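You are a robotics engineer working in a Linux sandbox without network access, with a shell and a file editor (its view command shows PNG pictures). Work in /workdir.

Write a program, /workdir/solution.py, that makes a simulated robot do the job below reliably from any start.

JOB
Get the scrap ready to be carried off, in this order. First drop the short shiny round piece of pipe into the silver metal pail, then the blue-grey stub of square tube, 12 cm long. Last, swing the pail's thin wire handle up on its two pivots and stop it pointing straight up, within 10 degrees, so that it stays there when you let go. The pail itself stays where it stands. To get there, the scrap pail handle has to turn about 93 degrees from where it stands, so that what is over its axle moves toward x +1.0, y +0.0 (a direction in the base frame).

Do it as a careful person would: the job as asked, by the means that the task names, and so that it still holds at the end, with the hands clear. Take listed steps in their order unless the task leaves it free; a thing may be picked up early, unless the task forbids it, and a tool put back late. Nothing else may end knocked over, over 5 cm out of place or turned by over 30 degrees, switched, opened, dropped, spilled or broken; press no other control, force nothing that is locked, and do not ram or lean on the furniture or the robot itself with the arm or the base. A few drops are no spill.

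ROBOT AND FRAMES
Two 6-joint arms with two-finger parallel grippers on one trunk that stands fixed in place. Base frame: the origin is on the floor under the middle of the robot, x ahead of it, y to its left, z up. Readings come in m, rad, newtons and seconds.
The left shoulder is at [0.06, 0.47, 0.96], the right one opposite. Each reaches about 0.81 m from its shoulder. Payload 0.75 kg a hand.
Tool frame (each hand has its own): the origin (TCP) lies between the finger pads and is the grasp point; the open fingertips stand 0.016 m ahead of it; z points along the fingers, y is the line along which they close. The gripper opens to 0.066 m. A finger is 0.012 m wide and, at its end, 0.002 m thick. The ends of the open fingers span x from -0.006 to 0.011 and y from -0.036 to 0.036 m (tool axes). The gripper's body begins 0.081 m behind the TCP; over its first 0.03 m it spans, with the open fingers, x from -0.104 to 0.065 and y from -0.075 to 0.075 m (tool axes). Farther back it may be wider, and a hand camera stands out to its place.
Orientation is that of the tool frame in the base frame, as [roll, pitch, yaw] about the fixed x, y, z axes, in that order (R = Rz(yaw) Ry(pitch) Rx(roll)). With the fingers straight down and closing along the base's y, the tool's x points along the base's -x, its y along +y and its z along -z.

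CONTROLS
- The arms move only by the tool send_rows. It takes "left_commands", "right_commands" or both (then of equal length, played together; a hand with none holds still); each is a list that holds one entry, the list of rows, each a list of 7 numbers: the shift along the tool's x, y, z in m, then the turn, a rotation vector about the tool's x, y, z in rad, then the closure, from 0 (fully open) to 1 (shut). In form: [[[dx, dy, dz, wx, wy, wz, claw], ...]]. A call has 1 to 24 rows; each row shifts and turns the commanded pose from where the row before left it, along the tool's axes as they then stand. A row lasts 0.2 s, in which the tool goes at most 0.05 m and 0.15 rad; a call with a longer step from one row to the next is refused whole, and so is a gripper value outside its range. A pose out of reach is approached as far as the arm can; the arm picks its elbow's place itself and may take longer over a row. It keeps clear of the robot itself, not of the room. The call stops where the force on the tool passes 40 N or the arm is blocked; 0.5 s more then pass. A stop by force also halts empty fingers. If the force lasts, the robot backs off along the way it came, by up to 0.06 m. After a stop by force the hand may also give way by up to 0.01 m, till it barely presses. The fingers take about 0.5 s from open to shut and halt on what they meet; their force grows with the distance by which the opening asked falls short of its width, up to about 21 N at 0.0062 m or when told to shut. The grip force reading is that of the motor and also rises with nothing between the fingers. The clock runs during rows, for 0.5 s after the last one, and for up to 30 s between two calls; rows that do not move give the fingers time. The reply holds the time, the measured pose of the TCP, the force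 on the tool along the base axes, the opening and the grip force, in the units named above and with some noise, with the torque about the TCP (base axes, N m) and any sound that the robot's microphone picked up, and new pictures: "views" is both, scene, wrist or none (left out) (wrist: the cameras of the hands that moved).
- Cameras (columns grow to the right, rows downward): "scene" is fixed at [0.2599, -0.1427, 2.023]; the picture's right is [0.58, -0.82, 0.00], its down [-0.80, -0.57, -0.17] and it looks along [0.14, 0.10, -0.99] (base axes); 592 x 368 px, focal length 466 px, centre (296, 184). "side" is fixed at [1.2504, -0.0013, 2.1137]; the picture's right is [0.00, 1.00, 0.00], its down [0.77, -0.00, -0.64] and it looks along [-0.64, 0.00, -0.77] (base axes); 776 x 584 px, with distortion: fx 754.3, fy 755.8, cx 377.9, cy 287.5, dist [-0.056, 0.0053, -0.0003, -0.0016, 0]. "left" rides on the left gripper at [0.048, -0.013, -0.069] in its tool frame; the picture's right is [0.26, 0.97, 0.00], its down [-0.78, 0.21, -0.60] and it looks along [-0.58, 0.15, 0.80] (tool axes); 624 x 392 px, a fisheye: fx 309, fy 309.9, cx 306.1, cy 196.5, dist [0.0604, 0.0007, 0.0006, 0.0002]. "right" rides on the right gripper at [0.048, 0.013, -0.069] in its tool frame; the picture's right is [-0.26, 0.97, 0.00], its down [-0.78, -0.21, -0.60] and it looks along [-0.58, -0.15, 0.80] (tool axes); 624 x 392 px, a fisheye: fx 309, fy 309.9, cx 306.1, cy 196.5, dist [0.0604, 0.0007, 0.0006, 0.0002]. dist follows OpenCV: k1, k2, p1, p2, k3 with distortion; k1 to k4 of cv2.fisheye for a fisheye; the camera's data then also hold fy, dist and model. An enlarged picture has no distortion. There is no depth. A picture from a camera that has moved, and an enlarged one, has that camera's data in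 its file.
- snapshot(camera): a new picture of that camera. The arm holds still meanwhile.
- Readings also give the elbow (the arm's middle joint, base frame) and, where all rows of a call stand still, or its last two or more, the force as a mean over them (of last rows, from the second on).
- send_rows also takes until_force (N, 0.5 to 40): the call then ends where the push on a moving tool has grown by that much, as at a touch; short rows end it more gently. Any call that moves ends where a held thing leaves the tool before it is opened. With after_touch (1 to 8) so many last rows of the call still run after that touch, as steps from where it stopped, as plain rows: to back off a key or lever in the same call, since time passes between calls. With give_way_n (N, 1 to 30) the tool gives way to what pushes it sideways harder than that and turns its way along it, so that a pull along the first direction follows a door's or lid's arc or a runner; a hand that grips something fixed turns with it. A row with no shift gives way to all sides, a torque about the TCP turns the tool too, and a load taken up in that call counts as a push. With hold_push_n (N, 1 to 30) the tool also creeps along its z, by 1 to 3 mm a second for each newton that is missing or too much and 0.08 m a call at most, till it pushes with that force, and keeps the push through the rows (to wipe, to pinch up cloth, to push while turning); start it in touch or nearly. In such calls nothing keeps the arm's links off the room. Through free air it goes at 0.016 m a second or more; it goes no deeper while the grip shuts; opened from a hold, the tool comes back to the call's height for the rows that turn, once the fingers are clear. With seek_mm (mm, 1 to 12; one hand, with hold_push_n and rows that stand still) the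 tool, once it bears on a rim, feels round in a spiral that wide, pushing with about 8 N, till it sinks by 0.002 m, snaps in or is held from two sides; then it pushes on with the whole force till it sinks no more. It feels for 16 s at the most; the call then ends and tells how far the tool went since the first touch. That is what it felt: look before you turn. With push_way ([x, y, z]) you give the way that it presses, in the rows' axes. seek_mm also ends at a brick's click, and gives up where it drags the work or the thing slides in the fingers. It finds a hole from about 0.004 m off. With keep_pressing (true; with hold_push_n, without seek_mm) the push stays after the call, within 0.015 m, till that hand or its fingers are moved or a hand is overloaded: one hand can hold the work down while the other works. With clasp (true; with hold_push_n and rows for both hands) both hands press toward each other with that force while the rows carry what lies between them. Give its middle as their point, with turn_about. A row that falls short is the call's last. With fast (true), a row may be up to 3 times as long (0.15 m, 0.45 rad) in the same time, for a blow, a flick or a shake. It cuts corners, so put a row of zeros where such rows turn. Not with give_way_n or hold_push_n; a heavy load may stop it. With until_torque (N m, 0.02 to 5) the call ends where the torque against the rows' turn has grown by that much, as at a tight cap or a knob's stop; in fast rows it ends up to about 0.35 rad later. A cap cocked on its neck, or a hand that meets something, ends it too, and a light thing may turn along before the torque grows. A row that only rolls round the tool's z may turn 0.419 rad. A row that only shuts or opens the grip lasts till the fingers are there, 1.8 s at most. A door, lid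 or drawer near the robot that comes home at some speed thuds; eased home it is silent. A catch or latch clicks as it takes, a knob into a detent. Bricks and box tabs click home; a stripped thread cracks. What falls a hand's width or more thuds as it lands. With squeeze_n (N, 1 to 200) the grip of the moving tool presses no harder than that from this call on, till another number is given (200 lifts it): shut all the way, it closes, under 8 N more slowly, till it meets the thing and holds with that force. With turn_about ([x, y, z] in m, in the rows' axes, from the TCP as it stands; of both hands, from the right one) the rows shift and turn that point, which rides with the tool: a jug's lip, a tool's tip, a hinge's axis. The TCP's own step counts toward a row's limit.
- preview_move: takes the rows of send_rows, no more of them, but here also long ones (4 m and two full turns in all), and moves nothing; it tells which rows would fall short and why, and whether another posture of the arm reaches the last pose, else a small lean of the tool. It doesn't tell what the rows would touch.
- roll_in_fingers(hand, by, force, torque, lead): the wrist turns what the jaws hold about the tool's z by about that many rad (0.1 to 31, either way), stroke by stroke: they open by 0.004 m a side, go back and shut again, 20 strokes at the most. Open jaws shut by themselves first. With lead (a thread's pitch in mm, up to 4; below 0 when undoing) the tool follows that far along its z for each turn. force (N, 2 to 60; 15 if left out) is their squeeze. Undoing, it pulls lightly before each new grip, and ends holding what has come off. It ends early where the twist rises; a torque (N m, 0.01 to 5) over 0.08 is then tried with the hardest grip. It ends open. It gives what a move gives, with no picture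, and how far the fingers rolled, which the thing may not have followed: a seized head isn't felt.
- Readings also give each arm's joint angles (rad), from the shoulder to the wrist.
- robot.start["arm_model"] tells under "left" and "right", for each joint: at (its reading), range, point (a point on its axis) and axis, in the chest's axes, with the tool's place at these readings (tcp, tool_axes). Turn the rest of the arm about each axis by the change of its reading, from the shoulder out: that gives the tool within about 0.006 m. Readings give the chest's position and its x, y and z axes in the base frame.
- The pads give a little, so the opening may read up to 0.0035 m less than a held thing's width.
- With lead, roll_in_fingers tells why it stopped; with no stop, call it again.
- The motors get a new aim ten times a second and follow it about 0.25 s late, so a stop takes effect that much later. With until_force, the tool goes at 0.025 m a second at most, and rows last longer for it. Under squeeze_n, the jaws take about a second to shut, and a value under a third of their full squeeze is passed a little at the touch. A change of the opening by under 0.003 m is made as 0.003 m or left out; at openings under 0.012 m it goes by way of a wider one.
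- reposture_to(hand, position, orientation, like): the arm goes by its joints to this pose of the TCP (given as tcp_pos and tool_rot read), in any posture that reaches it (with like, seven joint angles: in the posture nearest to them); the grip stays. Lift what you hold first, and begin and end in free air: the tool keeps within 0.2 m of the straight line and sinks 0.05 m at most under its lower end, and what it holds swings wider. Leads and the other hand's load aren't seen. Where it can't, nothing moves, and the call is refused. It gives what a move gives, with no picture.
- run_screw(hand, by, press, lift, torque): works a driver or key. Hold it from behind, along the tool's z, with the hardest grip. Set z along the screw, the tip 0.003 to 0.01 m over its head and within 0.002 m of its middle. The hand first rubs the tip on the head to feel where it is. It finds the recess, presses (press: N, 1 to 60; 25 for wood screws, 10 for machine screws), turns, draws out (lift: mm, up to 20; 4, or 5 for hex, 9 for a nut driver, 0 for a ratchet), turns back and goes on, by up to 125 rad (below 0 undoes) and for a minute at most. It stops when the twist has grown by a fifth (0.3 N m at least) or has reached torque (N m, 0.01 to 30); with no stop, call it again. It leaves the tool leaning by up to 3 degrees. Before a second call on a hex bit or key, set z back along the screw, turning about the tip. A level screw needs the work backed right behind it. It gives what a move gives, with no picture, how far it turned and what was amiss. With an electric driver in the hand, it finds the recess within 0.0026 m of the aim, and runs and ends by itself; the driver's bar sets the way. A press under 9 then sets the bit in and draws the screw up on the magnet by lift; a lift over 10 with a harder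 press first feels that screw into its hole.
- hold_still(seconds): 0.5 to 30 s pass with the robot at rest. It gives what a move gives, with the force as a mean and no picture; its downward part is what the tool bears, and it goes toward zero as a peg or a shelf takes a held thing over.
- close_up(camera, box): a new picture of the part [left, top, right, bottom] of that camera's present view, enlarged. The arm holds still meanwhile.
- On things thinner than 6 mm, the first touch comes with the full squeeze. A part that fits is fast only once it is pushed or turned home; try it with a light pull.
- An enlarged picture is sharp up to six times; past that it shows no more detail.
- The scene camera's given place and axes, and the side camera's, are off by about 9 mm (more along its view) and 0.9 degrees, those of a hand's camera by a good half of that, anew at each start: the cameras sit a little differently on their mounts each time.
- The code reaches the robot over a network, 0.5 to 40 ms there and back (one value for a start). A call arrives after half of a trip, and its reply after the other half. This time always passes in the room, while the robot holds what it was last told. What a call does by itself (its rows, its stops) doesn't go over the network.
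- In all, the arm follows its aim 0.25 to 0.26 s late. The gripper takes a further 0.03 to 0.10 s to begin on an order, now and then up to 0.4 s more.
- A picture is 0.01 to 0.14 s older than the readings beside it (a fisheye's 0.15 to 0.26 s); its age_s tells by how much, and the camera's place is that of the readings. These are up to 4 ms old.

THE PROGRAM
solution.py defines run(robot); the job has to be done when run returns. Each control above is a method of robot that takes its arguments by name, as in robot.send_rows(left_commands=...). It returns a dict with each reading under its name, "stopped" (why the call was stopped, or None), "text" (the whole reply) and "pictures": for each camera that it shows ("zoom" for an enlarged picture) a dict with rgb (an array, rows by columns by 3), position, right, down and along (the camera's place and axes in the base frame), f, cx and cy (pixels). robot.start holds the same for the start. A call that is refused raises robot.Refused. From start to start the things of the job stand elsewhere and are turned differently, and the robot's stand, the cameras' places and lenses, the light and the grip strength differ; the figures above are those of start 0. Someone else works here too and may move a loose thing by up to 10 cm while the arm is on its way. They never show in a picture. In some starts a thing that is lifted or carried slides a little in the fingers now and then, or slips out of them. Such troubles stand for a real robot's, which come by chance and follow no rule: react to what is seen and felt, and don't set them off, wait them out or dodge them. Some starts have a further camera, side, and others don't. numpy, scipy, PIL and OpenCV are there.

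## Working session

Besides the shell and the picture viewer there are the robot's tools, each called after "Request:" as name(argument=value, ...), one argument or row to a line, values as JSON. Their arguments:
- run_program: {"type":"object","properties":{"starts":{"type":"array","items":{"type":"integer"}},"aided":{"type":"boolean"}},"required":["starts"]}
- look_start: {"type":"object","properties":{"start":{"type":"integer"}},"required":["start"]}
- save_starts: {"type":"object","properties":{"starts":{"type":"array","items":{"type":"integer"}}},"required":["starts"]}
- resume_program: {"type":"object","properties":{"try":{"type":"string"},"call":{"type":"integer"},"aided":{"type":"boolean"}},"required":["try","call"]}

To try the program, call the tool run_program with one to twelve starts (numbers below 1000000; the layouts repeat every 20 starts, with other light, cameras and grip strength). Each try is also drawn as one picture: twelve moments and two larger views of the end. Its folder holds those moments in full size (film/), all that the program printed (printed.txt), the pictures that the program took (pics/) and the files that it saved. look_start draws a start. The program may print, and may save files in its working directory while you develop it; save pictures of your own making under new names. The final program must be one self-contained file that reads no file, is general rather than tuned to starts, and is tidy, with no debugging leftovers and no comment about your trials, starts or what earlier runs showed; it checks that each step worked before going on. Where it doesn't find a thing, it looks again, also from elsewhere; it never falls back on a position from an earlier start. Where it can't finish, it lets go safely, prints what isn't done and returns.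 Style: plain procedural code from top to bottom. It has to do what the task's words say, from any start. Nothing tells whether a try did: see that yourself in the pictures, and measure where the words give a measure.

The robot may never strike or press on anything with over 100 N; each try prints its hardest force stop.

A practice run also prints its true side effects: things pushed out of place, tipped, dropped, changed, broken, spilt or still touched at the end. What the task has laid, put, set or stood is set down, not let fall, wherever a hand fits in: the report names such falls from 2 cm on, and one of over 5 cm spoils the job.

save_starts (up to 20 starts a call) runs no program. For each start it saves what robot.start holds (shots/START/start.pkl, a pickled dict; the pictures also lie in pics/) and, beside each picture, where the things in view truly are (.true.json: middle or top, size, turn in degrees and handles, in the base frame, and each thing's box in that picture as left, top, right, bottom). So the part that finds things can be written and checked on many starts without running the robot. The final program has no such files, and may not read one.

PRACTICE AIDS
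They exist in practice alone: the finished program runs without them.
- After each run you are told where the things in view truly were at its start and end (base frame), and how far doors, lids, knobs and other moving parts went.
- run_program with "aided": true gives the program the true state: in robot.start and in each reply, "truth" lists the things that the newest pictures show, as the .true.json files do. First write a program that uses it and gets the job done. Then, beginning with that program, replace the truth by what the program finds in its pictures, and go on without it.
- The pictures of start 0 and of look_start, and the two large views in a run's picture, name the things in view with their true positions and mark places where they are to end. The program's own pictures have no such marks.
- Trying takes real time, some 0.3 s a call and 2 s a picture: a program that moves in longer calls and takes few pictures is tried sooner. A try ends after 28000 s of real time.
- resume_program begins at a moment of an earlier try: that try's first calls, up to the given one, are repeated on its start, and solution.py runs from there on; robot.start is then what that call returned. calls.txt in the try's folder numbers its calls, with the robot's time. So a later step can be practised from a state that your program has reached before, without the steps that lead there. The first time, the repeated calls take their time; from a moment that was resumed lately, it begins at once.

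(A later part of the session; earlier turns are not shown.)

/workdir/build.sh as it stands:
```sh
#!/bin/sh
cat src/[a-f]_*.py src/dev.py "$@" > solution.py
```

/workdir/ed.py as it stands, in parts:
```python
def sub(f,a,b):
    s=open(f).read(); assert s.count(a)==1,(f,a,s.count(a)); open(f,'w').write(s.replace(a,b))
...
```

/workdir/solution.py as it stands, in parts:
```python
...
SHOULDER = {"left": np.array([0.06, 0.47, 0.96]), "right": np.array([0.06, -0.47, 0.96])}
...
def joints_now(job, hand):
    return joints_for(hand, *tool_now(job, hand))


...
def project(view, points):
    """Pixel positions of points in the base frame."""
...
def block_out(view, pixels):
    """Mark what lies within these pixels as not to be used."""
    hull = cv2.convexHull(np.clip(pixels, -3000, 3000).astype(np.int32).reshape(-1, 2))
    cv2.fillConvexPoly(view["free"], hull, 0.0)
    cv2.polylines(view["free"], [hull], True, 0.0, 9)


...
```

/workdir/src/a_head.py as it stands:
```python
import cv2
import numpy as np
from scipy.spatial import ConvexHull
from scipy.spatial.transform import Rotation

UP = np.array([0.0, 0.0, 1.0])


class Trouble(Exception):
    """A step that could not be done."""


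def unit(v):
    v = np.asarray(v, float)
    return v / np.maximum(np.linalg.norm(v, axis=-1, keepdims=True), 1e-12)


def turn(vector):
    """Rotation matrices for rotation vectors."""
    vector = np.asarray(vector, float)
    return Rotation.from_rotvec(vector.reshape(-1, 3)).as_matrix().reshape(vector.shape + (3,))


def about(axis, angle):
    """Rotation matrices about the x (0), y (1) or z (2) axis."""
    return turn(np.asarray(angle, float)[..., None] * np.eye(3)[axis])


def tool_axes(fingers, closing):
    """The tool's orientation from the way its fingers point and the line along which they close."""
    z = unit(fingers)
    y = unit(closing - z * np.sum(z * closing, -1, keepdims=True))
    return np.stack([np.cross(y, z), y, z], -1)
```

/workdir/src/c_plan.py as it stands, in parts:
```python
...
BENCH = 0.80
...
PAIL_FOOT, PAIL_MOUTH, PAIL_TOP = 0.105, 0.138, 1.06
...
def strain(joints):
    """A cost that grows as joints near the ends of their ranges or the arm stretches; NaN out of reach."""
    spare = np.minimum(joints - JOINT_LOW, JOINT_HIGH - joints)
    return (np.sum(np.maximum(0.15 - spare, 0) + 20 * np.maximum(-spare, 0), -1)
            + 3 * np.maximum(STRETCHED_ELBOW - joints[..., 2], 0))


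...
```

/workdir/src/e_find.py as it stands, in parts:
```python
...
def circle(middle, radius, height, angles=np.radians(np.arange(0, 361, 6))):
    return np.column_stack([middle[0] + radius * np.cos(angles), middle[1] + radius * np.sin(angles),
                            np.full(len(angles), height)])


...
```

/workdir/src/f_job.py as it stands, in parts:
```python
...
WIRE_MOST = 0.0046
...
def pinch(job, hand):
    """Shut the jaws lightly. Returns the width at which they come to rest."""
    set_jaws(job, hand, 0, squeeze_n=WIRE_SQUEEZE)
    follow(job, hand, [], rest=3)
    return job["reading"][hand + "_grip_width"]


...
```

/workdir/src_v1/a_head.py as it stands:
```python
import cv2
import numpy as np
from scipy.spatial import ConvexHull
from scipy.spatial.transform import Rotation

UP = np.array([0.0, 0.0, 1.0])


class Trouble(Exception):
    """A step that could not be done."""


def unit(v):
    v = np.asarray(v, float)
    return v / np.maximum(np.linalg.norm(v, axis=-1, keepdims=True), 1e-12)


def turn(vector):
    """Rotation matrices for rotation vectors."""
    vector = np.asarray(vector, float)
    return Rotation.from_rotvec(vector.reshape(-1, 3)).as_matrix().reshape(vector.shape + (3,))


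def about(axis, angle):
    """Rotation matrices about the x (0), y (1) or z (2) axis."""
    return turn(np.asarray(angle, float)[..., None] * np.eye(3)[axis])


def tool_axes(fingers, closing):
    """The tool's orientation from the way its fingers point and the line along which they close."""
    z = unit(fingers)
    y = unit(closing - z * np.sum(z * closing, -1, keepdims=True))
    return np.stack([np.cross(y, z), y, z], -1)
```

```bash
cd /workdir && cat src/c_plan.py src/d_see.py
```

```text
# ---------------------------------------------------------------- planning

BENCH = 0.80
DECK_TOP, DECK_FRONT = 0.84, 0.19
PAIL_FOOT, PAIL_MOUTH, PAIL_TOP = 0.105, 0.138, 1.06
PIVOT_HEIGHT, HANDLE_REACH = 1.04, 0.146
# Tint is how much bluer a piece is than the bench; sure is a mark for its outline that like things fall short of.
PIPE = {"name": "pipe", "length": 0.076, "width": 0.042, "round": True, "tint": 0.13, "sure": 0.38}
STUB = {"name": "tube stub", "length": 0.120, "width": 0.025, "round": False, "tint": 0.19, "sure": 0.49}

# With a straighter elbow the joints' friction reads as a large force on the tool.
STRETCHED_ELBOW = 0.9
# The way from a grasp back to where the hand's camera sees the whole piece, in the tool frame.
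BACK_OFF = np.array([0.5, 0.0, -1.0])

# Balls (x, y, z, radius) in the tool frame that cover the open hand.
FINGERTIP_BALLS = np.array([[0, side * y, z, radius] for side in (-1, 1)
                            for y, z, radius in ((0.035, 0.010, 0.006), (0.039, -0.005, 0.011),
                                                 (0.043, -0.025, 0.017))])
HAND_BALLS = np.array([[x, side * y, z, radius] for side in (-1, 1)
                       for x, y, z, radius in ((0.012, 0.048, -0.055, 0.018), (-0.012, 0.048, -0.055, 0.018),
                                               (0.0, 0.055, -0.1, 0.03), (0.05, 0.01, -0.072, 0.018))]
                      + [[0, 0, -0.1, 0.038], [-0.083, 0, -0.102, 0.032], [-0.045, 0, -0.115, 0.022],
                         [0, 0, -0.15, 0.036], [0, 0, -0.2, 0.042]])


def search(score, middle, spread, rounds=20, count=200):
    """Maximise score(candidates) by drawing candidates round the best so far. Returns the best and its score."""
    draw = np.random.default_rng(0)
    best = middle = np.array(middle, float)
    scatter = np.diag(np.square(spread))
    for _ in range(rounds):
        tried = draw.multivariate_normal(middle, scatter, count, check_valid="ignore")
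        tried[0] = best
        marks = np.nan_to_num(score(tried), nan=-1e9)
        elite = tried[np.argsort(-marks)[:count // 8]]
        off = elite - middle
        scatter = 0.3 * scatter + 0.7 * off.T @ off / len(elite)
        best, middle = elite[0], elite.mean(0)
    return best, marks.max()


def placed(balls, point, axes):
    """The middles of balls given in the tool frame, in the base frame."""
    return point[..., None, :] + balls[:, :3] @ np.swapaxes(axes, -1, -2)


def pail_gap(job, points):
    """Distance from the pail's wall, the ring in which its lowered handle lies and its raised handle."""
    off = points - np.append(job["pail"], PIVOT_HEIGHT)
    out = np.linalg.norm(off[..., :2], axis=-1)
    slant = np.array([PAIL_MOUTH - 0.005 - PAIL_FOOT, PAIL_TOP - BENCH])
    across, up = out - PAIL_FOOT, points[..., 2] - BENCH
    share = np.clip((across * slant[0] + up * slant[1]) / (slant @ slant), 0, 1)
    wall = np.hypot(across - share * slant[0], up - share * slant[1]) - 0.005
    gap = np.minimum(wall, np.hypot(out - HANDLE_REACH, off[..., 2]) - 0.008)
    if job["raised"]:
        beyond = np.maximum(np.linalg.norm(off[..., 1:], axis=-1) - HANDLE_REACH, 0)
        gap = np.minimum(gap, np.hypot(off[..., 0], beyond) - 0.02)
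    return gap


def room_gap(points):
    """Distance from the bench, and from the robot's own deck and mast."""
    deck = np.maximum(points[..., 2] - DECK_TOP, points[..., 0] - DECK_FRONT)
    mast = np.linalg.norm(points[..., :2] - [-0.12, 0.0], axis=-1) - 0.05
    return np.minimum(points[..., 2] - BENCH, np.minimum(deck, mast))


def clearance(job, hand, joints, load=None, low=False):
    """The least free space round the arm and its load; when low, the fingers may come down to the bench."""
    point, axes, wrist, elbow = arm_at(hand, joints)
    share = np.linspace(0.15, 1, 6)[:, None]
    forearm = wrist[..., None, :] + share * (elbow - wrist)[..., None, :]
    tips = FINGERTIP_BALLS if load is None else np.vstack([FINGERTIP_BALLS, load])
    gap = np.inf
    for points, radius, anywhere in ((forearm, 0.05, True), (placed(HAND_BALLS, point, axes), HAND_BALLS[:, 3], True),
                                     (placed(tips, point, axes), tips[:, 3], not low)):
        free = np.minimum(pail_gap(job, points), room_gap(points) if anywhere else np.inf)
        gap = np.minimum(gap, (free - radius).min(-1))
    return gap


def strain(joints):
    """A cost that grows as joints near the ends of their ranges or the arm stretches; NaN out of reach."""
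    spare = np.minimum(joints - JOINT_LOW, JOINT_HIGH - joints)
    return (np.sum(np.maximum(0.15 - spare, 0) + 20 * np.maximum(-spare, 0), -1)
            + 3 * np.maximum(STRETCHED_ELBOW - joints[..., 2], 0))


def route(job, hand, goal, load=None):
    """A smooth way through free air to these joint angles; a load is kept over the bench."""
    if not within_range(goal):
        raise Trouble("the place is out of the %s arm's reach" % hand)
    start = joints_now(job, hand)
    share = np.linspace(0, 1, int(np.clip(np.abs(goal - start).max() / 0.05, 6, 25)))[:, None]
    line = start + share * (goal - start)
    ends = clearance(job, hand, np.array([start, goal]), load) - 0.003
    wanted = np.minimum(0.05, np.minimum(ends[0] + 0.15 * share[:, 0], ends[1] + 0.15 * (1 - share[:, 0])))
    nearest = min(arm_at(hand, start)[0][0], job["pail"][0] - 0.12) if load is not None else -np.inf

    def bent(bends):
        return line + 3 * share * (1 - share) * ((1 - share) * bends[..., None, :6] + share * bends[..., None, 6:])

    def score(bends):
        ways = bent(bends)
        points = arm_at(hand, ways)[0]
        tight = np.maximum(wanted - clearance(job, hand, ways, load), 0)
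        return -(np.linalg.norm(np.diff(points, axis=1), axis=-1).sum(1) + 0.1 * np.sum(bends**2, 1)
                 + 20 * tight.sum(1) + 10 * np.maximum(nearest - points[..., 0], 0).sum(1)
                 + 0.1 * strain(ways).sum(1))

    way = bent(search(score, np.zeros(12), np.full(12, 0.25), rounds=14, count=120)[0])
    if clearance(job, hand, way, load).min() < min(0.01, ends.min() - 0.003):
        raise Trouble("no free way for the %s arm" % hand)
    return way[1:]


def travel(job, hand, goal, load=None, look=False):
    """Go through free air to these joint angles; once more, and slower, if the arm is stopped by force."""
    for step in (0.03, 0.015):
        stopped = follow(job, hand, route(job, hand, goal, load), step, look=look)
        if not stopped:
            return
        if "left the tool" in stopped:
            break
    raise Trouble("the %s arm stopped: %s" % (hand, stopped))


def grasp_pose(piece, place, lean, roll, skew, flip):
    """The tool pose that takes a lying piece (x, y, z, heading) across its middle."""
    along = about(2, place[3] + skew)[..., 0]
    across = np.cross(UP, along)
    lean, roll, flip = (np.asarray(value, float)[..., None] for value in (lean, roll, flip))
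    closing = np.cos(roll) * across + np.sin(roll) * UP
    down = np.sin(roll) * across - np.cos(roll) * UP
    axes = tool_axes(np.cos(lean) * down + np.sin(lean) * along, flip * closing)
    sinks = TIP * np.cos(lean) * np.cos(roll) + 0.036 * np.abs(np.sin(roll)) + 0.006 * np.abs(np.sin(lean))
    raised = np.maximum(sinks + 0.006 - piece["width"] / 2, 0) / np.cos(roll)
    return place[:3] - raised * down, axes


def choose_grasp(job, piece, place, hands):
    """The hand, and its lean, roll, skew and flip, that come at the piece most freely and most nearly from above.

    The hand comes askew only where it needs the room: the piece then turns into line as the fingers close."""
    ways = np.array(np.meshgrid(np.radians(np.arange(-50, 51, 5)), np.radians([-14, -7, 0, 7, 14]),
                                np.radians([-24, -12, 0, 12, 24]), [-1, 1])).reshape(4, -1).T
    point, axes = grasp_pose(piece, place, *ways.T)
    back = axes @ BACK_OFF
    line = point[:, None] + np.array([0, 0.03, 0.06, 0.1])[:, None] * back[:, None]
    grazing = np.maximum(np.arccos(unit(back)[:, 2]) - 0.6, 0)
    awkward = (ways[:, 0]**2 + 4 * ways[:, 1]**2 + 3 * np.abs(ways[:, 2]) + 3 * grazing**2
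               + (0 if piece["round"] else 5 * np.abs(ways[:, 1])))
    costs = []
    for hand in hands:
        joints = joints_for(hand, line, axes[:, None])
        gap = clearance(job, hand, np.nan_to_num(joints), low=True).min(1)
        cost = (awkward + 30 * np.maximum(0.045 - gap, 0) + 150 * np.maximum(0.018 - gap, 0) + strain(joints).max(1)
                + 0.03 * np.abs(joints[:, 0, 5] - joints_now(job, hand)[5]) + np.linalg.norm(place[:3] - SHOULDER[hand]))
        costs.append(np.where(within_range(joints).all(1) & (gap > 0.002), cost, np.inf))
    if np.isinf(costs).all():
        raise Trouble("no hand can get at the " + piece["name"])
    hand, way = np.unravel_index(np.argmin(costs), np.shape(costs))
    return hands[hand], ways[way]


def load_balls(piece, lean):
    """Balls in the tool frame that cover a held piece, whichever way the hand leant."""
    steps = np.linspace(-0.5, 0.5, 5) * (piece["length"] - piece["width"] / 2)
    return np.array([[step * np.cos(lean), 0, side * step * np.sin(lean), 0.7 * piece["width"]]
                     for step in steps for side in (-1, 1)])


def choose_release(job, hand, load):
    """Joint angles over the pail, and as low in it as the hand freely fits."""
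    pail = job["pail"]
    bearing = np.arctan2(*(pail[:2] - SHOULDER[hand][:2])[::-1])

    def poses(ways):
        axes = about(2, bearing + ways[..., 3]) @ about(1, np.pi - ways[..., 4]) @ about(2, ways[..., 5])
        point = np.array([pail[0], pail[1], PAIL_TOP]) + ways[..., :3]
        line = point[..., None, :] + np.array([0, 0.025, 0.05])[:, None] * unit(UP - axes[..., 2])[..., None, :]
        return joints_for(hand, line, axes[..., None, :, :]), point, axes

    def score(ways):
        joints, point, axes = poses(ways)
        gap = clearance(job, hand, np.nan_to_num(joints), load).min(1)
        out = np.linalg.norm(placed(load, point, axes)[..., :2] - pail[:2], axis=-1) + load[:, 3]
        return -(ways[:, 2] + 20 * np.maximum(0.05 - gap, 0) + 20 * np.maximum(out.max(1) - 0.08, 0)
                 + 0.3 * strain(joints).max(1) + 0.2 * ways[:, 5]**2 + 0.02 * ways[:, 3]**2)

    best, mark = search(score, [0, 0, 0.06, 0, 1.2, 0], [0.03, 0.03, 0.04, 0.2, 0.3, 0.1], rounds=25)
    if mark < -0.5:
        raise Trouble("the %s hand cannot reach over the pail" % hand)
    return poses(best)[0][::-1]

# ---------------------------------------------------------------- pictures

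# The outline of an open finger as the hand's camera sees it, in the tool frame.
FINGER_OUTLINE = np.array([[0.0151, 0.0494, -0.021], [0.0075, 0.0334, 0.0166],
                           [-0.0026, 0.033, 0.0157], [-0.021, 0.038, -0.036]])
MIRROR = np.array([1, -1, 1])


def view_of(picture):
    """A picture with its camera, its brightness and blueness, and where nothing known stands in the way."""
    rgb = picture["rgb"].astype(np.float32)
    return dict(picture, axes=np.column_stack([picture["right"], picture["down"], picture["along"]]),
                light=np.log(rgb.mean(2) + 15), blue=(rgb[..., 2] - rgb[..., 0]) / (rgb[..., 2] + rgb[..., 0] + 20),
                free=np.ones(rgb.shape[:2], np.float32))


def project(view, points):
    """Pixel positions of points in the base frame."""
    x, y, z = np.moveaxis((points - view["position"]) @ view["axes"], -1, 0)
    if view.get("model") == "fisheye":
        off = np.hypot(x, y) + 1e-9
        angle = np.arctan2(off, z)
        scale = angle * np.polyval([*view["dist"][::-1], 1], angle**2) / off
        x, y = x * scale, y * scale
    else:
        x, y = x / np.maximum(z, 1e-3), y / np.maximum(z, 1e-3)
        if view.get("dist") is not None:
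            k1, k2, p1, p2, k3 = view["dist"]
            off = np.minimum(x * x + y * y, 2.0)
            scale = np.polyval([k3, k2, k1, 1], off)
            x, y = (x * scale + 2 * p1 * x * y + p2 * (off + 2 * x * x),
                    y * scale + 2 * p2 * x * y + p1 * (off + 2 * y * y))
    return np.stack([view["cx"] + view["f"] * x, view["cy"] + view.get("fy", view["f"]) * y], -1)


def sample(image, pixels):
    """An image's values at a table of pixel positions; zero outside it."""
    return cv2.remap(image, (pixels - 0.5).astype(np.float32), None, cv2.INTER_LINEAR)


def slopes(view, field, blur, step):
    """How the field rises along the picture's two axes, levelled off where it changes by more than step."""
    soft = cv2.GaussianBlur(field, (0, 0), blur)
    rise = np.dstack(np.gradient(soft)[::-1]) * 2.5 * np.hypot(blur, 1)
    size = np.linalg.norm(rise, axis=2, keepdims=True)
    return (rise / (size + step) * view["free"][..., None]).astype(np.float32)


def strokes(corners, spacing):
    """Short strokes (start, end) along a line through these corners."""
    points = [np.linspace(a, b, int(np.linalg.norm(b - a) / spacing) + 2) for a, b in zip(corners, corners[1:])]
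    return np.vstack([np.stack([line[:-1], line[1:]], 1) for line in points])


def moved(points, poses, pivot):
    """Points after each of several shifts and turns about a pivot."""
    return (points - pivot) @ np.swapaxes(turn(poses[..., 3:]), -1, -2) + pivot + poses[..., None, :3]


def edge_support(view, rises, edges, pixels):
    """How clearly the field rises toward the right of each stroke, were its middle at these pixels."""
    way = unit(np.diff(project(view, edges), axis=1)[:, 0])
    rise = sample(rises, pixels)
    return rise[..., 1] * way[:, 0] - rise[..., 0] * way[:, 1]


def fit_edges(view, field, step, edges, pivot, spread, blurs, count=200, either=False):
    """The shift and turn about a pivot that lay strokes on the picture's edges, and each stroke's support.

    Strokes marked in either may have the field rise to either side. A hidden stroke's support is NaN."""
    spread = np.array(spread, float)
    middles = edges.mean(1)
    pose = np.zeros(6)
    for index, blur in enumerate(blurs):
        rises = slopes(view, field, blur, step)
        now = moved(edges.reshape(-1, 3), pose, pivot).reshape(edges.shape)

        def support(poses):
            rise = edge_support(view, rises, now, project(view, moved(middles, poses, pivot)))
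            return np.where(either, np.abs(rise), rise)

        def score(poses):
            return support(poses * spread).mean(1) - 0.002 * np.sum(poses**2, 1)

        pose = spread * search(score, pose / np.maximum(spread, 1e-9), np.full(6, 0.25 if index else 1.0),
                               count=200 if index else count)[0]
    seen = sample(view["free"], project(view, moved(middles, pose[None], pivot)))[0] > 0.9
    return pose, np.where(seen, support(pose[None])[0], np.nan)


def block_out(view, pixels):
    """Mark what lies within these pixels as not to be used."""
    hull = cv2.convexHull(np.clip(pixels, -3000, 3000).astype(np.int32).reshape(-1, 2))
    cv2.fillConvexPoly(view["free"], hull, 0.0)
    cv2.polylines(view["free"], [hull], True, 0.0, 9)


def measure_mount(job, hand):
    """Find from the open fingers' outline where the hand's camera truly sits, in the tool frame."""
    view = view_of(job["reading"]["pictures"][hand])
    point, axes = tool_now(job, hand)
    view.update(position=(view["position"] - point) @ axes, axes=axes.T @ view["axes"])
    edges = np.vstack([strokes(FINGER_OUTLINE, 0.003), strokes((FINGER_OUTLINE * MIRROR)[::-1], 0.003)])
    pose, support = fit_edges(view, view["light"], 0.3, edges, view["position"], [0.006] * 3 + [0.008] * 3, (8, 3, 1))
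    if np.nan_to_num(support).mean() > 0.45:
        back = turn(-pose[3:])
        job[hand]["mount"] = view["position"] - back @ pose[:3], back @ view["axes"]


def hand_view(job, hand):
    """The newest picture of a hand's camera, with its open fingers blocked out."""
    if "mount" not in job[hand]:
        measure_mount(job, hand)
    view = view_of(job["reading"]["pictures"][hand])
    point, axes = tool_now(job, hand)
    if "mount" in job[hand]:
        view.update(position=point + axes @ job[hand]["mount"][0], axes=axes @ job[hand]["mount"][1])
    height, width = view["free"].shape
    for outline, side in ((FINGER_OUTLINE, width), (FINGER_OUTLINE * MIRROR, 0)):
        pixels = project(view, point + outline @ axes.T)
        block_out(view, np.vstack([pixels, [side, pixels[0, 1]], [side, height], [pixels[3, 0], height]]))
    return view
```

```bash
cd /workdir && cat src/e_find.py
```

```text
# ---------------------------------------------------------------- finding the things

RAG_TINT = 0.33
FLOOR_CELL = 0.002
# Level edges of the pail seen from the side: radius, height over the pivots, and whether it is lighter below them.
# They are the rim's top, the two sides of the lowered wire and those of the two ribs.
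PAIL_RINGS = ((0.1333, 0.020, 1), (0.1444, -0.006, 1), (0.1450, -0.0084, -1), (0.1210, -0.0586, 1),
              (0.1227, -0.0636, -1), (0.1166, -0.092, 1), (0.1173, -0.0975, -1))
WALL_RADIUS, WALL_SLOPE = 0.1287, 0.132
LOWERED = np.radians(93)


def circle(middle, radius, height, angles=np.radians(np.arange(0, 361, 6))):
    return np.column_stack([middle[0] + radius * np.cos(angles), middle[1] + radius * np.sin(angles),
                            np.full(len(angles), height)])


def outline(view, corners, spacing):
    """Strokes round the picture of a convex body, with the body on their right."""
    local = (corners - view["position"]) @ view["axes"]
    order = ConvexHull(local[:, :2] / np.maximum(local[:, 2:], 0.01)).vertices
    return strokes(corners[np.append(order, order[0])], spacing)


def piece_corners(piece, place):
    angles = np.radians(np.arange(0, 360, 18) if piece["round"] else np.arange(45, 360, 90))
    radius = piece["width"] / 2 * (1 if piece["round"] else np.sqrt(2))
    corners = [[end * piece["length"] / 2, radius * np.cos(angle), radius * np.sin(angle)]
               for end in (-1, 1) for angle in angles]
    return place[:3] + np.array(corners) @ about(2, place[3]).T


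def bench_grid(view, middle, reach, height, cell):
    """A level grid of points round a middle, and their pixels."""
    steps = np.arange(-reach, reach + cell / 2, cell)
    points = np.stack(np.broadcast_arrays(middle[0] + steps[:, None], middle[1] + steps, height), -1)
    return points, project(view, points)


def likely_places(view, metal, piece, middle, reach, cell=0.004):
    """Places where a patch of the piece's size looks like metal and its surroundings don't, best first."""
    points, pixels = bench_grid(view, middle, reach + piece["length"], BENCH + piece["width"] / 2, cell)
    free = sample(view["free"], pixels)
    level = free * sample(metal, pixels) + 0.35 * (1 - free)
    steps = np.arange(-22, 23) * cell
    headings = np.radians(np.arange(0, 180, 10))
    marks = []
    for heading in headings:
        along = steps[:, None] * np.cos(heading) + steps * np.sin(heading)
        across = steps * np.cos(heading) - steps[:, None] * np.sin(heading)
        length, width = piece["length"] / 2, piece["width"] / 2
        parts = [(np.abs(along) < length - 0.002) & (np.abs(across) < width - 0.003)]
        for side in (-1, 1):
            parts += [(np.abs(along) < length) & (np.abs(side * across - width - 0.014) < 0.008),
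                      (np.abs(across) < width) & (np.abs(side * along - length - 0.014) < 0.008)]
        inside, *around = (cv2.filter2D(level, -1, part / part.sum()) for part in parts)
        marks.append(inside - 0.5 * np.mean(around, 0) - 0.5 * np.max(around, 0))
    allowed = (np.linalg.norm(points[..., :2] - middle[:2], axis=-1) < reach) & (points[..., 0] > DECK_FRONT)
    allowed &= np.min([np.linalg.norm(points - shoulder, axis=-1) for shoulder in SHOULDER.values()], 0) < 0.72
    best = np.max(marks, 0) * allowed
    peaks = np.argwhere((best > 0.15) & (best == cv2.dilate(best, np.ones((13, 13)))))
    peaks = sorted(map(tuple, peaks), key=lambda peak: -best[peak])[:5]
    return [np.append(points[peak], headings[np.argmax([mark[peak] for mark in marks])]) for peak in peaks]


def fit_piece(view, metal, piece, place, close):
    """Lay the piece's outline on the picture. Returns how well its sides and ends show, and its place."""
    spread = [0.008, 0.008, 0.012, 0.05, 0.05, 0.1] if close else [0.006, 0.006, 0, 0, 0, 0.1]
    for blurs in ((5, 2.5), (2.5, 1.2)) if close else ((1.5, 0.8),):
        edges = outline(view, piece_corners(piece, place), 0.004)
        pose, support = fit_edges(view, metal, 0.4, edges, place[:3], spread, blurs)
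        along, across, _ = ((edges.mean(1) - place[:3]) @ about(2, place[3])).T
        seen = np.isfinite(support)
        place = place + pose[[0, 1, 2, 5]]
    at_end = np.abs(along) > piece["length"] / 2 - 0.001
    sides = [at_end & (along > 0), at_end & (along < 0), ~at_end & (across > 0), ~at_end & (across < 0)]
    marks = [support[side & seen].mean() for side in sides if (side & seen).sum() > 0.4 * side.sum()]
    if len(marks) < 3 or abs(place[2] - BENCH - piece["width"] / 2) > 0.04:
        return 0.0, place
    return (np.mean(marks) + min(marks)) / 2 * (1 if len(marks) == 4 else 0.8), place


def find_piece(view, piece, middle, reach, close):
    """Pairs of a mark and a place (x, y, z, heading) where the piece may lie, within reach of a middle."""
    pixels = bench_grid(view, middle, max(reach, 0.15), BENCH, 0.01)[1]
    free = sample(view["free"], pixels) > 0.9
    if free.sum() < 50:
        return []
    blue = cv2.GaussianBlur(view["blue"], (0, 0), 0.7)
    bench = free & (sample(blue, pixels) < np.percentile(sample(blue, pixels)[free], 40))
    tint = blue - np.median(sample(blue, pixels)[bench]) - 0.01
    metal = np.interp(tint, [0, piece["tint"], piece["tint"] + 0.05, RAG_TINT], [0, 1, 1, 0])
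    metal = np.maximum(metal, np.interp(view["rgb"][..., 2], [225, 250], [0, 1])).astype(np.float32)
    lit = np.interp(view["light"] - np.median(sample(view["light"], pixels)[bench]), [-0.9, -0.5], [0, 1])
    return [fit_piece(view, metal, piece, place, close)
            for place in likely_places(view, (metal * lit).astype(np.float32), piece, middle, reach)]


def find_pail(view):
    """Where the pail's axis stands, from its rim, or None."""
    rim = circle([0, 0], PAIL_MOUTH - 0.005, PAIL_TOP - 0.002)[:-1]
    spokes = unit(rim * [1, 1, 0])
    light = cv2.GaussianBlur(view["light"], (0, 0), 0.8)

    def score(middles):
        points = rim + np.pad(middles, ((0, 0), (0, 1)))[:, None]
        inside, on, outside = (project(view, points + out * spokes) for out in (-0.014, 0, 0.025))
        bright = np.clip(sample(light, on) - sample(light, inside), -0.4, 0.4) / 0.4
        grey = np.clip(sample(view["blue"], inside) - sample(view["blue"], outside), -0.08, 0.08) / 0.08
        return np.mean(bright + grey, 1) / 2

    grid = np.stack(np.meshgrid(np.arange(0.25, 0.85, 0.006), np.arange(-0.45, 0.45, 0.006)), -1).reshape(-1, 2)
    middle, mark = search(score, grid[np.argmax(score(grid))], [0.004, 0.004], rounds=6)
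    return middle if mark > 0.35 else None


def hide_pail(view, pail):
    block_out(view, project(view, np.vstack([circle(pail, PAIL_MOUTH - 0.006, PAIL_TOP), circle(pail, PAIL_FOOT - 0.01, BENCH)])))


def fit_pail(view, hinge, level, rough):
    """The middle of the handle's axle and the pail's axes, from a hand's view of its near side, or None."""
    camera = (view["position"] - hinge) @ level
    bearing, away = np.arctan2(camera[1], camera[0]), max(np.hypot(*camera[:2]), 0.17)
    heights = np.linspace(0.004, -0.2, 31)
    radii = WALL_RADIUS + WALL_SLOPE * heights
    lines = []
    for radius, height, lighter in PAIL_RINGS:
        half = np.arccos(radius / away) - 0.05
        ring = circle([0, 0], radius, height, bearing + lighter * np.linspace(-half, half, 31))
        if radius > PAIL_MOUTH:
            ring[:, 2] -= (radius + ring[:, 0]) * np.cos(LOWERED)
        lines.append(ring)
    for side in (-1, 1):
        angle = bearing + side * np.arccos((WALL_RADIUS + WALL_SLOPE * camera[2]) / away)
        lines.append(np.column_stack([radii * np.cos(angle), radii * np.sin(angle), heights]))
    lines = hinge + np.array(lines) @ level.T
    edges = np.stack([lines[:, :-1], lines[:, 1:]], 2).reshape(-1, 2, 3)
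    on_outline = np.repeat([True] + [False] * 6 + [True] * 2, 30)
    pivot = hinge + level @ [-PAIL_MOUTH, 0, -0.03]
    spread = np.array([0.02, 0.025, 0.012, 0.05, 0.05, 0]) * (1 if rough else 0.4)
    pose, support = fit_edges(view, view["light"], 0.3, edges, pivot, spread, (3, 1.5, 0.8),
                              4000 if rough else 600, on_outline)
    rings = [ring[np.isfinite(ring)] for ring in support.reshape(len(lines), -1)]
    DEBUG[:] = [np.array([ring.mean() if len(ring) else 0 for ring in rings]).round(2), [len(ring) for ring in rings]]
    if any(len(ring) < 4 or ring.mean() < 0.25 for ring in rings[1:7]):
        return None
    return moved(hinge[None], pose, pivot)[0], turn(pose[3:]) @ level


def within_mouth(view, pail):
    """A mask of what the camera sees through the pail's mouth."""
    mask = np.zeros(view["light"].shape, np.float32)
    return cv2.fillConvexPoly(mask, project(view, circle(pail, PAIL_MOUTH - 0.02, PAIL_TOP)).astype(np.int32), 1.0)


def pail_floor(view, pail):
    """The brightness of the pail's floor in red light, in which both pieces are darker than it."""
    points, pixels = bench_grid(view, pail, PAIL_FOOT, BENCH + 0.015, FLOOR_CELL)
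    red = cv2.GaussianBlur(np.log(view["rgb"][..., 0].astype(np.float32) + 15), (0, 0), 1.0)
    return sample(red, pixels)[np.linalg.norm(points[..., :2] - pail, axis=-1) < PAIL_FOOT]


def newly_covered(before, after):
    """How much more of the pail's floor is covered; a piece that only rolls bares as much as it covers."""
    darker = before - after - np.median(before - after)
    return np.sum(np.sign(darker) * (np.abs(darker) > 0.12)) * FLOOR_CELL**2


def handle_angle(view, pail):
    """How far the raised handle leans toward the robot, or None where no wire shows over the pail's mouth."""
    along = np.radians(np.arange(-50, 51, 2))
    angles, yaws = np.radians(np.mgrid[-20:20:0.4, -10:10:0.7]).reshape(2, -1)
    arch = HANDLE_REACH * np.column_stack([0 * along, np.sin(along), np.cos(along)])
    wire = np.append(pail, PIVOT_HEIGHT) + arch @ np.swapaxes(about(2, yaws) @ about(1, -angles), -1, -2)
    light = cv2.GaussianBlur(view["light"], (0, 0), 1.0)
    on, near, far = (sample(light, project(view, wire + [aside, 0, 0])) for aside in (0, -0.006, 0.006))
    line = np.maximum(on - np.maximum(near, far), np.minimum(near, far) - on)
    marks = np.mean(np.clip(line / 0.15, 0, 1) * sample(within_mouth(view, pail), project(view, wire)), 1)
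    DEBUG[:] = [marks.max(), np.degrees(yaws[np.argmax(marks)])]
    return angles[np.argmax(marks)] if marks.max() > 0.4 else None


DEBUG = []
```

```bash
cd /workdir && cat src/f_job.py
```

```text
# ---------------------------------------------------------------- looking round

def fixed_view(job, camera):
    return view_of(job["robot"].snapshot(camera=camera)["pictures"][camera])


def locate_pail(job):
    """Find where the pail stands now."""
    for camera in ("scene", "scene", "side"):
        pail = find_pail(fixed_view(job, camera)) if camera in job["robot"].start["pictures"] else None
        if pail is not None:
            job["pail"] = pail
            return
    raise Trouble("the pail is not to be seen")


def look_into_pail(job):
    """An enlarged view of the pail from above, and where the pail stands in it."""
    scene = view_of(job["robot"].start["pictures"]["scene"])
    for _ in range(2):
        pixels = project(scene, circle(job["pail"], 0.19, PAIL_TOP))
        box = np.append(np.maximum(pixels.min(0), 0), np.minimum(pixels.max(0), scene["light"].shape[::-1]))
        view = view_of(job["robot"].close_up(camera="scene", box=box.astype(int).tolist())["pictures"]["zoom"])
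        pail = find_pail(view)
        if pail is not None:
            job["pail"] = pail
            return view, pail
        locate_pail(job)
    raise Trouble("the pail's inside is not to be seen")


def park(job, hand):
    if np.abs(joints_now(job, hand) - job[hand]["home"]).max() > 0.1:
        travel(job, hand, job[hand]["home"])


def bench_views(job):
    """Views of the bench: first from the fixed cameras, then from the hands, carried round the pail."""
    for camera in ("scene", "side"):
        if camera in job["robot"].start["pictures"]:
            yield fixed_view(job, camera)
    for hand, side in (("left", 1), ("right", -1)):
        follow(job, hand, [], look=True)
        yield hand_view(job, hand)
        for ahead, aside, heading in ((-0.18, 0.26, 0.0), (-0.08, 0.3, -0.9), (-0.08, 0.3, 0.9)):
            point = np.append(job["pail"] + [ahead, side * aside], 1.08)
            joints = joints_for(hand, point, about(2, side * heading) @ about(1, np.pi))
            if within_range(joints) and strain(joints) < 0.2 and clearance(job, hand, joints) > 0.05:
                travel(job, hand, joints, look=True)
                yield hand_view(job, hand)
                yield fixed_view(job, "scene")
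        park(job, hand)


def look_for(job, piece, misses):
    """The piece's likeliest place, or None, and whether it is sure. Places that were tried in vain count for less."""
    best, best_place = 0.25, None
    for view in bench_views(job):
        hide_pail(view, job["pail"])
        for mark, place in find_piece(view, piece, job["pail"], 0.7, close=False):
            mark -= 0.12 * sum(np.linalg.norm(place[:2] - miss[:2]) < 0.04 for miss in misses)
            if mark > best:
                best, best_place = mark, place
        if best > piece["sure"]:
            break
    for hand in SHOULDER:
        park(job, hand)
    return best_place, best > piece["sure"]


# ---------------------------------------------------------------- the scrap

def come_close(job, hand, piece, place, sure):
    """Bring the open hand over the piece till two looks agree. Returns its place and the way to take it, or None."""
    back, seen_before = 0.1, False
    way = choose_grasp(job, piece, place, [hand])[1]
    for _ in range(8):
        point, axes = grasp_pose(piece, place, *way)
        travel(job, hand, joints_for(hand, point + back * axes @ BACK_OFF, axes), look=True)
        mark, seen = max(find_piece(hand_view(job, hand), piece, place, 0.13, close=True),
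                         key=lambda found: found[0], default=(0, None))
        sure = sure or mark > piece["sure"]
        if mark < (0.33 if sure else piece["sure"]):
            if back > 0.1:
                return None
            back += 0.05
            continue
        shift, twist = seen[:3] - place[:3], (seen[3] - place[3] + np.pi / 2) % np.pi - np.pi / 2
        place = np.append(seen[:3], place[3] + twist)
        if back < 0.1 and np.linalg.norm(shift) < 0.012 and abs(twist) < 0.12:
            return place, way
        stayed = np.linalg.norm(shift[:2]) < 0.045 and abs(twist) < 0.3
        if stayed and not seen_before:
            # The fixed camera errs alike for the piece and the pail beside it.
            job["pail"] = job["pail"] + shift[:2]
        if not (stayed and seen_before):
            way = choose_grasp(job, piece, place, [hand])[1]
        back, seen_before = 0.05 if stayed else 0.1, True
    raise Trouble("the %s does not lie still" % piece["name"])


def holds(job, hand, piece):
    return -0.007 < job["reading"][hand + "_grip_width"] - piece["width"] < 0.004


def carry_to_pail(job, hand, piece, place, way):
    """Take the piece and bring it over the pail's mouth; where that fails, lay it back."""
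    load = load_balls(piece, way[0])
    point, axes = grasp_pose(piece, place, *way)
    slide(job, hand, point, axes)
    set_jaws(job, hand, 0)
    if not holds(job, hand, piece):
        raise Trouble("the fingers did not close on the " + piece["name"])
    try:
        slide(job, hand, point + 0.06 * UP, axes, step=0.025)
        locate_pail(job)
        for _ in range(3):
            release = choose_release(job, hand, load)
            travel(job, hand, release[0], load)
            aimed_at = job["pail"]
            locate_pail(job)
            if np.linalg.norm(job["pail"] - aimed_at) < 0.015:
                sweep(job, hand, release[1:], step=0.02)
                return
        raise Trouble("the pail does not stand still")
    except Trouble:
        follow(job, hand, [], rest=2)
        if holds(job, hand, piece):
            travel(job, hand, joints_for(hand, point + 0.06 * UP, axes), load)
            slide(job, hand, point, axes)
        raise


def let_go(job, hand):
    """Open the hand, lift it clear if it is down at the bench, and park it."""
    if job[hand]["claw"] > 0:
        set_jaws(job, hand, OPENING)
    point, axes = tool_now(job, hand)
    if point[2] < BENCH + 0.07:
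        slide(job, hand, point + 0.06 * axes @ BACK_OFF, axes, step=0.025)
    park(job, hand)


def drop_into_pail(job, piece):
    view, pail = look_into_pail(job)
    floor = pail_floor(view, pail)
    misses, released, landed, reason = [], False, False, "it is not to be seen"
    for _ in range(15):
        place, sure = look_for(job, piece, misses)
        # With only one of the two signs, the piece also has to be gone from the bench.
        if (released or landed) and not sure:
            return
        if place is None or len(misses) > 4:
            break
        hand, found = None, None
        try:
            hand = choose_grasp(job, piece, place, list(SHOULDER))[0]
            found = come_close(job, hand, piece, place, sure)
            if found:
                carry_to_pail(job, hand, piece, *found)
                released = True
        except Trouble as trouble:
            reason = str(trouble)
            print("%s: %s" % (piece["name"], reason))
        if not found:
            misses.append(place)
        if hand:
            let_go(job, hand)
        view, now = look_into_pail(job)
        covered = newly_covered(floor, pail_floor(view, pail if np.linalg.norm(now - pail) < 0.012 else now))
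        landed = covered > 0.25 * piece["length"] * piece["width"]
        if released and landed:
            return
    raise Trouble(reason)


# ---------------------------------------------------------------- the handle

# The fingertips have to pass outside the rim and yet reach under the lowered wire.
PINCH_RADIUS, PINCH_HEIGHT = 0.1405, 0.015
FINGERTIP = np.array([0.0025, 0.0, TIP])
WIRE_SQUEEZE, WIRE_DEPTH, AJAR = 5, 0.015, 0.016
# Jaws that stay wider than this hold the rim, not the wire.
WIRE_MOST = 0.0046
CLEAR_OF_RIM = np.radians(70)


def look_at_side(job, hand, hinge, level, rough=False):
    """The pail's pose as this hand sees it, and the fingertips' place on the pail's axes."""
    for _ in range(2):
        pose = fit_pail(hand_view(job, hand), hinge, level, rough)
        if pose:
            point, axes = tool_now(job, hand)
            return (*pose, (point + axes @ FINGERTIP - pose[0]) @ pose[1])
        follow(job, hand, [], look=True)
        rough = True
    raise Trouble("the %s hand's camera does not make out the pail's side" % hand)


def pinch(job, hand):
    """Shut the jaws lightly. Returns the width at which they come to rest."""
    set_jaws(job, hand, 0, squeeze_n=WIRE_SQUEEZE)
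    follow(job, hand, [], rest=3)
    return job["reading"][hand + "_grip_width"]


def pinch_lowered_wire(job, hand, attempt):
    """Pinch the lowered wire between the fingertips. Returns the fingertips' place on the pail's axes."""
    facing = tool_axes([1, 0, 0], UP if hand == "left" else -UP)
    hinge, level = np.append(job["pail"], PIVOT_HEIGHT), np.eye(3)

    def pose_at(radius):
        return hinge + level @ ([-radius, 0, PINCH_HEIGHT] - facing @ FINGERTIP), level @ facing

    travel(job, hand, joints_for(hand, *pose_at(0.24 + 0.015 * (attempt % 2))), look=True)
    hinge, level, tips = look_at_side(job, hand, hinge, level, rough=True)
    slide(job, hand, *pose_at(0.185), look=True)
    hinge, level, tips = look_at_side(job, hand, hinge, level)
    wanted, lag = PINCH_RADIUS, 0.0
    for _ in range(6):
        for radius in (0.16, wanted - lag):
            slide(job, hand, *pose_at(radius), step=0.009, look=True)
            hinge, level, tips = look_at_side(job, hand, hinge, level)
        off = np.hypot(*tips[:2]) - wanted
        if abs(off) > 0.002:
            lag = np.clip(lag + 0.8 * off, -0.005, 0.005)
            continue
        width = pinch(job, hand)
        if 0.002 < width < WIRE_MOST:
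            return tips
        set_jaws(job, hand, OPENING)
        wanted += 0.002 if width >= WIRE_MOST else -0.002
    raise Trouble("the fingers did not get hold of the wire")


def on_arc(arc, angles, depth):
    """Joint angles that hold the wire this deep in the fingers, at these leans of the handle."""
    angles = np.asarray(angles, float)
    axes = about(2, np.clip(1 - angles / CLEAR_OF_RIM, 0, 1) * arc["yaw"]) @ arc["axes"]
    wire = arc["hinge"] + HANDLE_REACH * np.stack([-np.sin(angles), 0 * angles, np.cos(angles)], -1)
    return joints_for(arc["hand"], wire + (depth - TIP) * axes[..., 2], axes)


def lift_off_rim(job, hand, tips):
    """Lift the pinched wire over the rim and slide the fingers farther round it. Returns the arc it swings on."""
    point, axes = tool_now(job, hand)
    arc = {"hand": hand, "axes": axes, "hinge": point + TIP * axes[:, 2] - tips * [1, 0, 1]}
    # The hand turns toward the pail's middle on the way up, as far as eases the arm's reach.
    yaws = np.radians(np.arange(0, 31, 5)) * (-1 if hand == "left" else 1)
    joints = np.array([on_arc(dict(arc, yaw=yaw), np.linspace(CLEAR_OF_RIM, -0.1, 8), WIRE_DEPTH) for yaw in yaws])
    cost = np.max(strain(joints) + np.maximum(STRETCHED_ELBOW + 0.25 - joints[..., 2], 0), 1) + 0.1 * np.abs(yaws)
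    arc["yaw"] = yaws[np.argmin(np.nan_to_num(cost, nan=np.inf))]
    angle = np.arccos(tips[2] / HANDLE_REACH)
    sweep(job, hand, on_arc(arc, np.linspace(angle, CLEAR_OF_RIM, 5)[1:], HANDLE_REACH * np.sin(angle) + tips[0]))
    set_jaws(job, hand, AJAR)
    sweep(job, hand, on_arc(arc, [CLEAR_OF_RIM], WIRE_DEPTH), step=0.005)
    return arc


def swing_upright(job, arc):
    """Grip the wire that lies between the fingers and swing it till the fixed camera shows it upright."""
    hand = arc["hand"]
    if not 0.0008 < pinch(job, hand) < WIRE_MOST:
        raise Trouble("the wire is not between the fingers")
    job["raised"] = True
    for _ in range(4):
        point, axes = tool_now(job, hand)
        wire = point + (TIP - WIRE_DEPTH) * axes[:, 2] - arc["hinge"]
        angle = np.arctan2(-wire[0], wire[2])
        path = on_arc(arc, np.linspace(angle, 0, int(abs(angle) / 0.08) + 2)[1:], WIRE_DEPTH)
        stopped = follow(job, hand, path, step=0.015)
        if not stopped:
            break
        if "left the tool" in stopped:
            raise Trouble("the wire slipped out of the fingers")
    for _ in range(3):
        angle = handle_angle(*look_into_pail(job))
        if angle is None or abs(angle) < np.radians(4.5):
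            return
        arc["hinge"] = arc["hinge"] + [np.clip(HANDLE_REACH * np.sin(angle), -0.02, 0.02), 0, 0]
        sweep(job, hand, on_arc(arc, [0.0], WIRE_DEPTH), step=0.006)


def leave_handle(job, hand, standing):
    """Let go of the wire, draw the hand back along its fingers and park it."""
    point, axes = tool_now(job, hand)
    if standing:
        set_jaws(job, hand, OPENING)
    elif job[hand]["claw"] > 0:
        # A wire that leans on a level finger clings to it and would drag the pail; off a sloping one it slides.
        set_jaws(job, hand, AJAR)
        point, axes = point + 0.008 * UP, about(1, 0.7) @ axes
        slide(job, hand, point, axes)
    if np.linalg.norm(point[:2] - job["pail"]) < 0.2:
        slide(job, hand, point - (0.1 if standing else 0.05) * axes[:, 2], axes, step=0.02)
    let_go(job, hand)


def raise_handle(job):
    arc, angle, reason = None, None, "it does not stay upright"
    locate_pail(job)
    hand = "left" if job["pail"][1] > 0.025 else "right"
    for attempt in range(5):
        standing = job["raised"] = arc is not None and angle is not None
        try:
            if standing:
                travel(job, hand, on_arc(arc, angle, -0.07))
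                slide(job, hand, *arm_at(hand, on_arc(arc, angle, WIRE_DEPTH))[:2])
            else:
                arc = lift_off_rim(job, hand, pinch_lowered_wire(job, hand, attempt))
            swing_upright(job, arc)
            standing = True
        except Trouble as trouble:
            reason = str(trouble)
            print("handle: " + reason)
        leave_handle(job, hand, standing)
        angle = handle_angle(*look_into_pail(job))
        if angle is not None and abs(angle) < np.radians(7):
            return
    raise Trouble(reason)


# ---------------------------------------------------------------- the job

def run(robot):
    job = {"robot": robot, "reading": robot.start, "raised": False}
    for hand in SHOULDER:
        job[hand] = {"aim": tool_now(job, hand), "home": joints_now(job, hand), "way": np.ones(6), "claw": 0.0}
        measure_mount(job, hand)
    to_do = ["drop the pipe into the pail", "drop the tube stub into the pail", "stand the handle upright"]
    try:
        locate_pail(job)
        for piece in (PIPE, STUB):
            drop_into_pail(job, piece)
            print("done: " + to_do.pop(0))
        raise_handle(job)
        print("done: " + to_do.pop(0))
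    except (Trouble, robot.Refused) as trouble:
        print("not done: %s (%s)" % ("; ".join(to_do), trouble))
        for hand in SHOULDER:
            try:
                let_go(job, hand)
            except (Trouble, robot.Refused) as hitch:
                print("the %s hand is not parked (%s)" % (hand, hitch))
```

```bash
cd /workdir && cp -r src src_v2 && cat ed.py && python - <<'E'
from ed import sub
sub('src/f_job.py','if not 0.0008 < pinch(job, hand) < WIRE_MOST:','if not 0.0008 < pinch(job, hand) < 1.5 * WIRE_MOST:')
sub('src/e_find.py','''    block_out(view, project(view, np.vstack([circle(pail, PAIL_MOUTH - 0.006, PAIL_TOP), circle(pail, PAIL_FOOT - 0.01, BENCH)])))
''','''    body = np.vstack([circle(pail, PAIL_MOUTH - 0.006, PAIL_TOP), circle(pail, PAIL_FOOT - 0.01, BENCH)])
    block_out(view, project(view, body))
''')
sub('src/c_plan.py','''        cost = (awkward + 30 * np.maximum(0.045 - gap, 0) + 150 * np.maximum(0.018 - gap, 0) + strain(joints).max(1)
                + 0.03 * np.abs(joints[:, 0, 5] - joints_now(job, hand)[5]) + np.linalg.norm(place[:3] - SHOULDER[hand]))
''','''        cost = (awkward + 30 * np.maximum(0.045 - gap, 0) + 150 * np.maximum(0.018 - gap, 0) + strain(joints).max(1)
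                + 0.03 * np.abs(joints[:, 0, 5] - joints_now(job, hand)[5])
                + np.linalg.norm(place[:3] - SHOULDER[hand]))
''')
E
cat > final.sh <<'E'
#!/bin/sh
python - <<'P'
import glob,re
parts=[open(f).read().strip("\n") for f in sorted(glob.glob("src/[a-f]_*.py"))]
text="\n\n\n".join(parts)+"\n"
text="\n".join(l for l in text.split("\n") if "DEBUG" not in l)
text=re.sub(r"\n{4,}","\n\n\n",text).rstrip("\n")+"\n"
open("solution.py","w").write(text)
print(len(text.split("\n")),"lines; long:",[i+1 for i,l in enumerate(text.split("\n")) if len(l)>120])
P
python -c "import solution"
E
chmod +x final.sh && ./final.sh && grep -n "^# -----" -B3 -A2 solution.py | head -80; cat src/dev.py
```

```text
def sub(f,a,b):
    s=open(f).read(); assert s.count(a)==1,(f,a,s.count(a)); open(f,'w').write(s.replace(a,b))
def between(f,a,b,new):
    s=open(f).read(); i=s.index(a); j=s.index(b,i); open(f,'w').write(s[:i]+new+s[j:])
998 lines; long: []
33-    return np.stack([np.cross(y, z), y, z], -1)
34-
35-
36:# ---------------------------------------------------------------- the arms
37-
38-SHOULDER = {"left": np.array([0.06, 0.47, 0.96]), "right": np.array([0.06, -0.47, 0.96])}
--
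146-    return job["reading"][hand + "_grip_width"]
147-
148-
149:# ---------------------------------------------------------------- planning
150-
151-BENCH = 0.80
--
345-    return poses(best)[0][::-1]
346-
347-
348:# ---------------------------------------------------------------- pictures
349-
350-# The outline of an open finger as the hand's camera sees it, in the tool frame.
--
469-    return view
470-
471-
472:# ---------------------------------------------------------------- finding the things
473-
474-RAG_TINT = 0.33
--
651-    return angles[np.argmax(marks)] if marks.max() > 0.4 else None
652-
653-
654:# ---------------------------------------------------------------- looking round
655-
656-def fixed_view(job, camera):
--
721-    return best_place, best > piece["sure"]
722-
723-
724:# ---------------------------------------------------------------- the scrap
725-
726-def come_close(job, hand, piece, place, sure):
--
827-    raise Trouble(reason)
828-
829-
830:# ---------------------------------------------------------------- the handle
831-
832-# The fingertips have to pass outside the rim and yet reach under the lowered wire.
--
973-    raise Trouble(reason)
974-
975-
976:# ---------------------------------------------------------------- the job
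977-
978-def run(robot):

import pickle,functools
np.set_printoptions(precision=4,suppress=True,linewidth=200)
LOG=[];K={}
def keep(tag,r,**k): LOG.append((tag,dict(r,**k)))
def save(): pickle.dump(LOG,open('log.pkl','wb'))
def tr(r): return {t['name']:t for t in r.get('truth',[])}
def new_job(robot):
    job={"robot":robot,"reading":robot.start,"raised":False}
    for hand in SHOULDER: job[hand]={"aim":tool_now(job,hand),"home":joints_now(job,hand),"way":np.ones(6),"claw":0.0}
    return job
```

```bash
cd /workdir && cat summ.py; cat t_plan.py | head -60; ls runs | tail -5
```

```text
import pickle,json,glob,sys
import numpy as np
def truth(s):
    T={}
    for f in sorted(glob.glob(f'shots/{s}/pics/*.true.json')):
        for t in json.load(open(f))['things']:
            T.setdefault(t['name'],t)
    return T
if __name__=='__main__':
  for s in map(int,sys.argv[1:]):
    st=pickle.load(open(f'shots/{s}/start.pkl','rb'))
    T=truth(s)
    print('==',s,list(st['pictures']),st['pictures']['scene']['position'],st['pictures']['scene']['f'],st['pictures']['scene']['rgb'].shape,st['left_tcp_pos'],st['right_tcp_pos'],st['chest position'])
    for n,t in T.items():
        if n in('pipe offcut','scrap pail','marked tube stub'): print('   ',n,t['centre'],t['size'],t['yaw'],t['tilt'],t['foot_top_z'])
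        elif n=='scrap pail handle': print('   ',n,{k:v for k,v in t.items() if k not in('name','box','moves')})
    print('    others',[(n,t['centre'][:2]) for n,t in T.items() if n not in ('pipe offcut','scrap pail','marked tube stub','scrap pail handle')])
exec(open('src/a_head.py').read()+open('src/b_arm.py').read()+open('src/c_plan.py').read()+open('src/dev.py').read())
from summ import truth
import time
for s in range(20):
    class R: start=pickle.load(open(f'shots/{s}/start.pkl','rb'))
    job=new_job(R); T=truth(s); job['pail']=np.array(T['scrap pail']['centre'][:2])
    for piece,n in((PIPE,'pipe offcut'),(STUB,'marked tube stub')):
        t0=time.time()
        place=np.r_[T[n]['centre'],np.radians(T[n]['yaw'])]
        h,w=choose_grasp(job,piece,place,['left','right'])
        p,A=grasp_pose(piece,place,*w); q=joints_for(h,p,A)
        load=load_balls(piece,w[0]); rel=choose_release(job,h,load)
        P,Ax=arm_at(h,rel[-1])[:2]
        way=route(job,h,joints_for(h,p+.1*A@BACK_OFF,A))
        print(s,job['pail'],piece['name'][:4],h,np.degrees(w[:2]).round(),w[2],'gap %.3f'%clearance(h,q,job['pail'],low=True),'q',q.round(2),'rel',(P-np.r_[job['pail'],0]).round(3),'tilt %.0f'%np.degrees(np.arccos(-Ax[2,2])),'gap %.3f'%clearance(h,rel,job['pail'],load).min(),rel[-1].round(2),'t %.1f'%(time.time()-t0))
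020_start35
021_start31
022_start31
023_start33
023_start35
```

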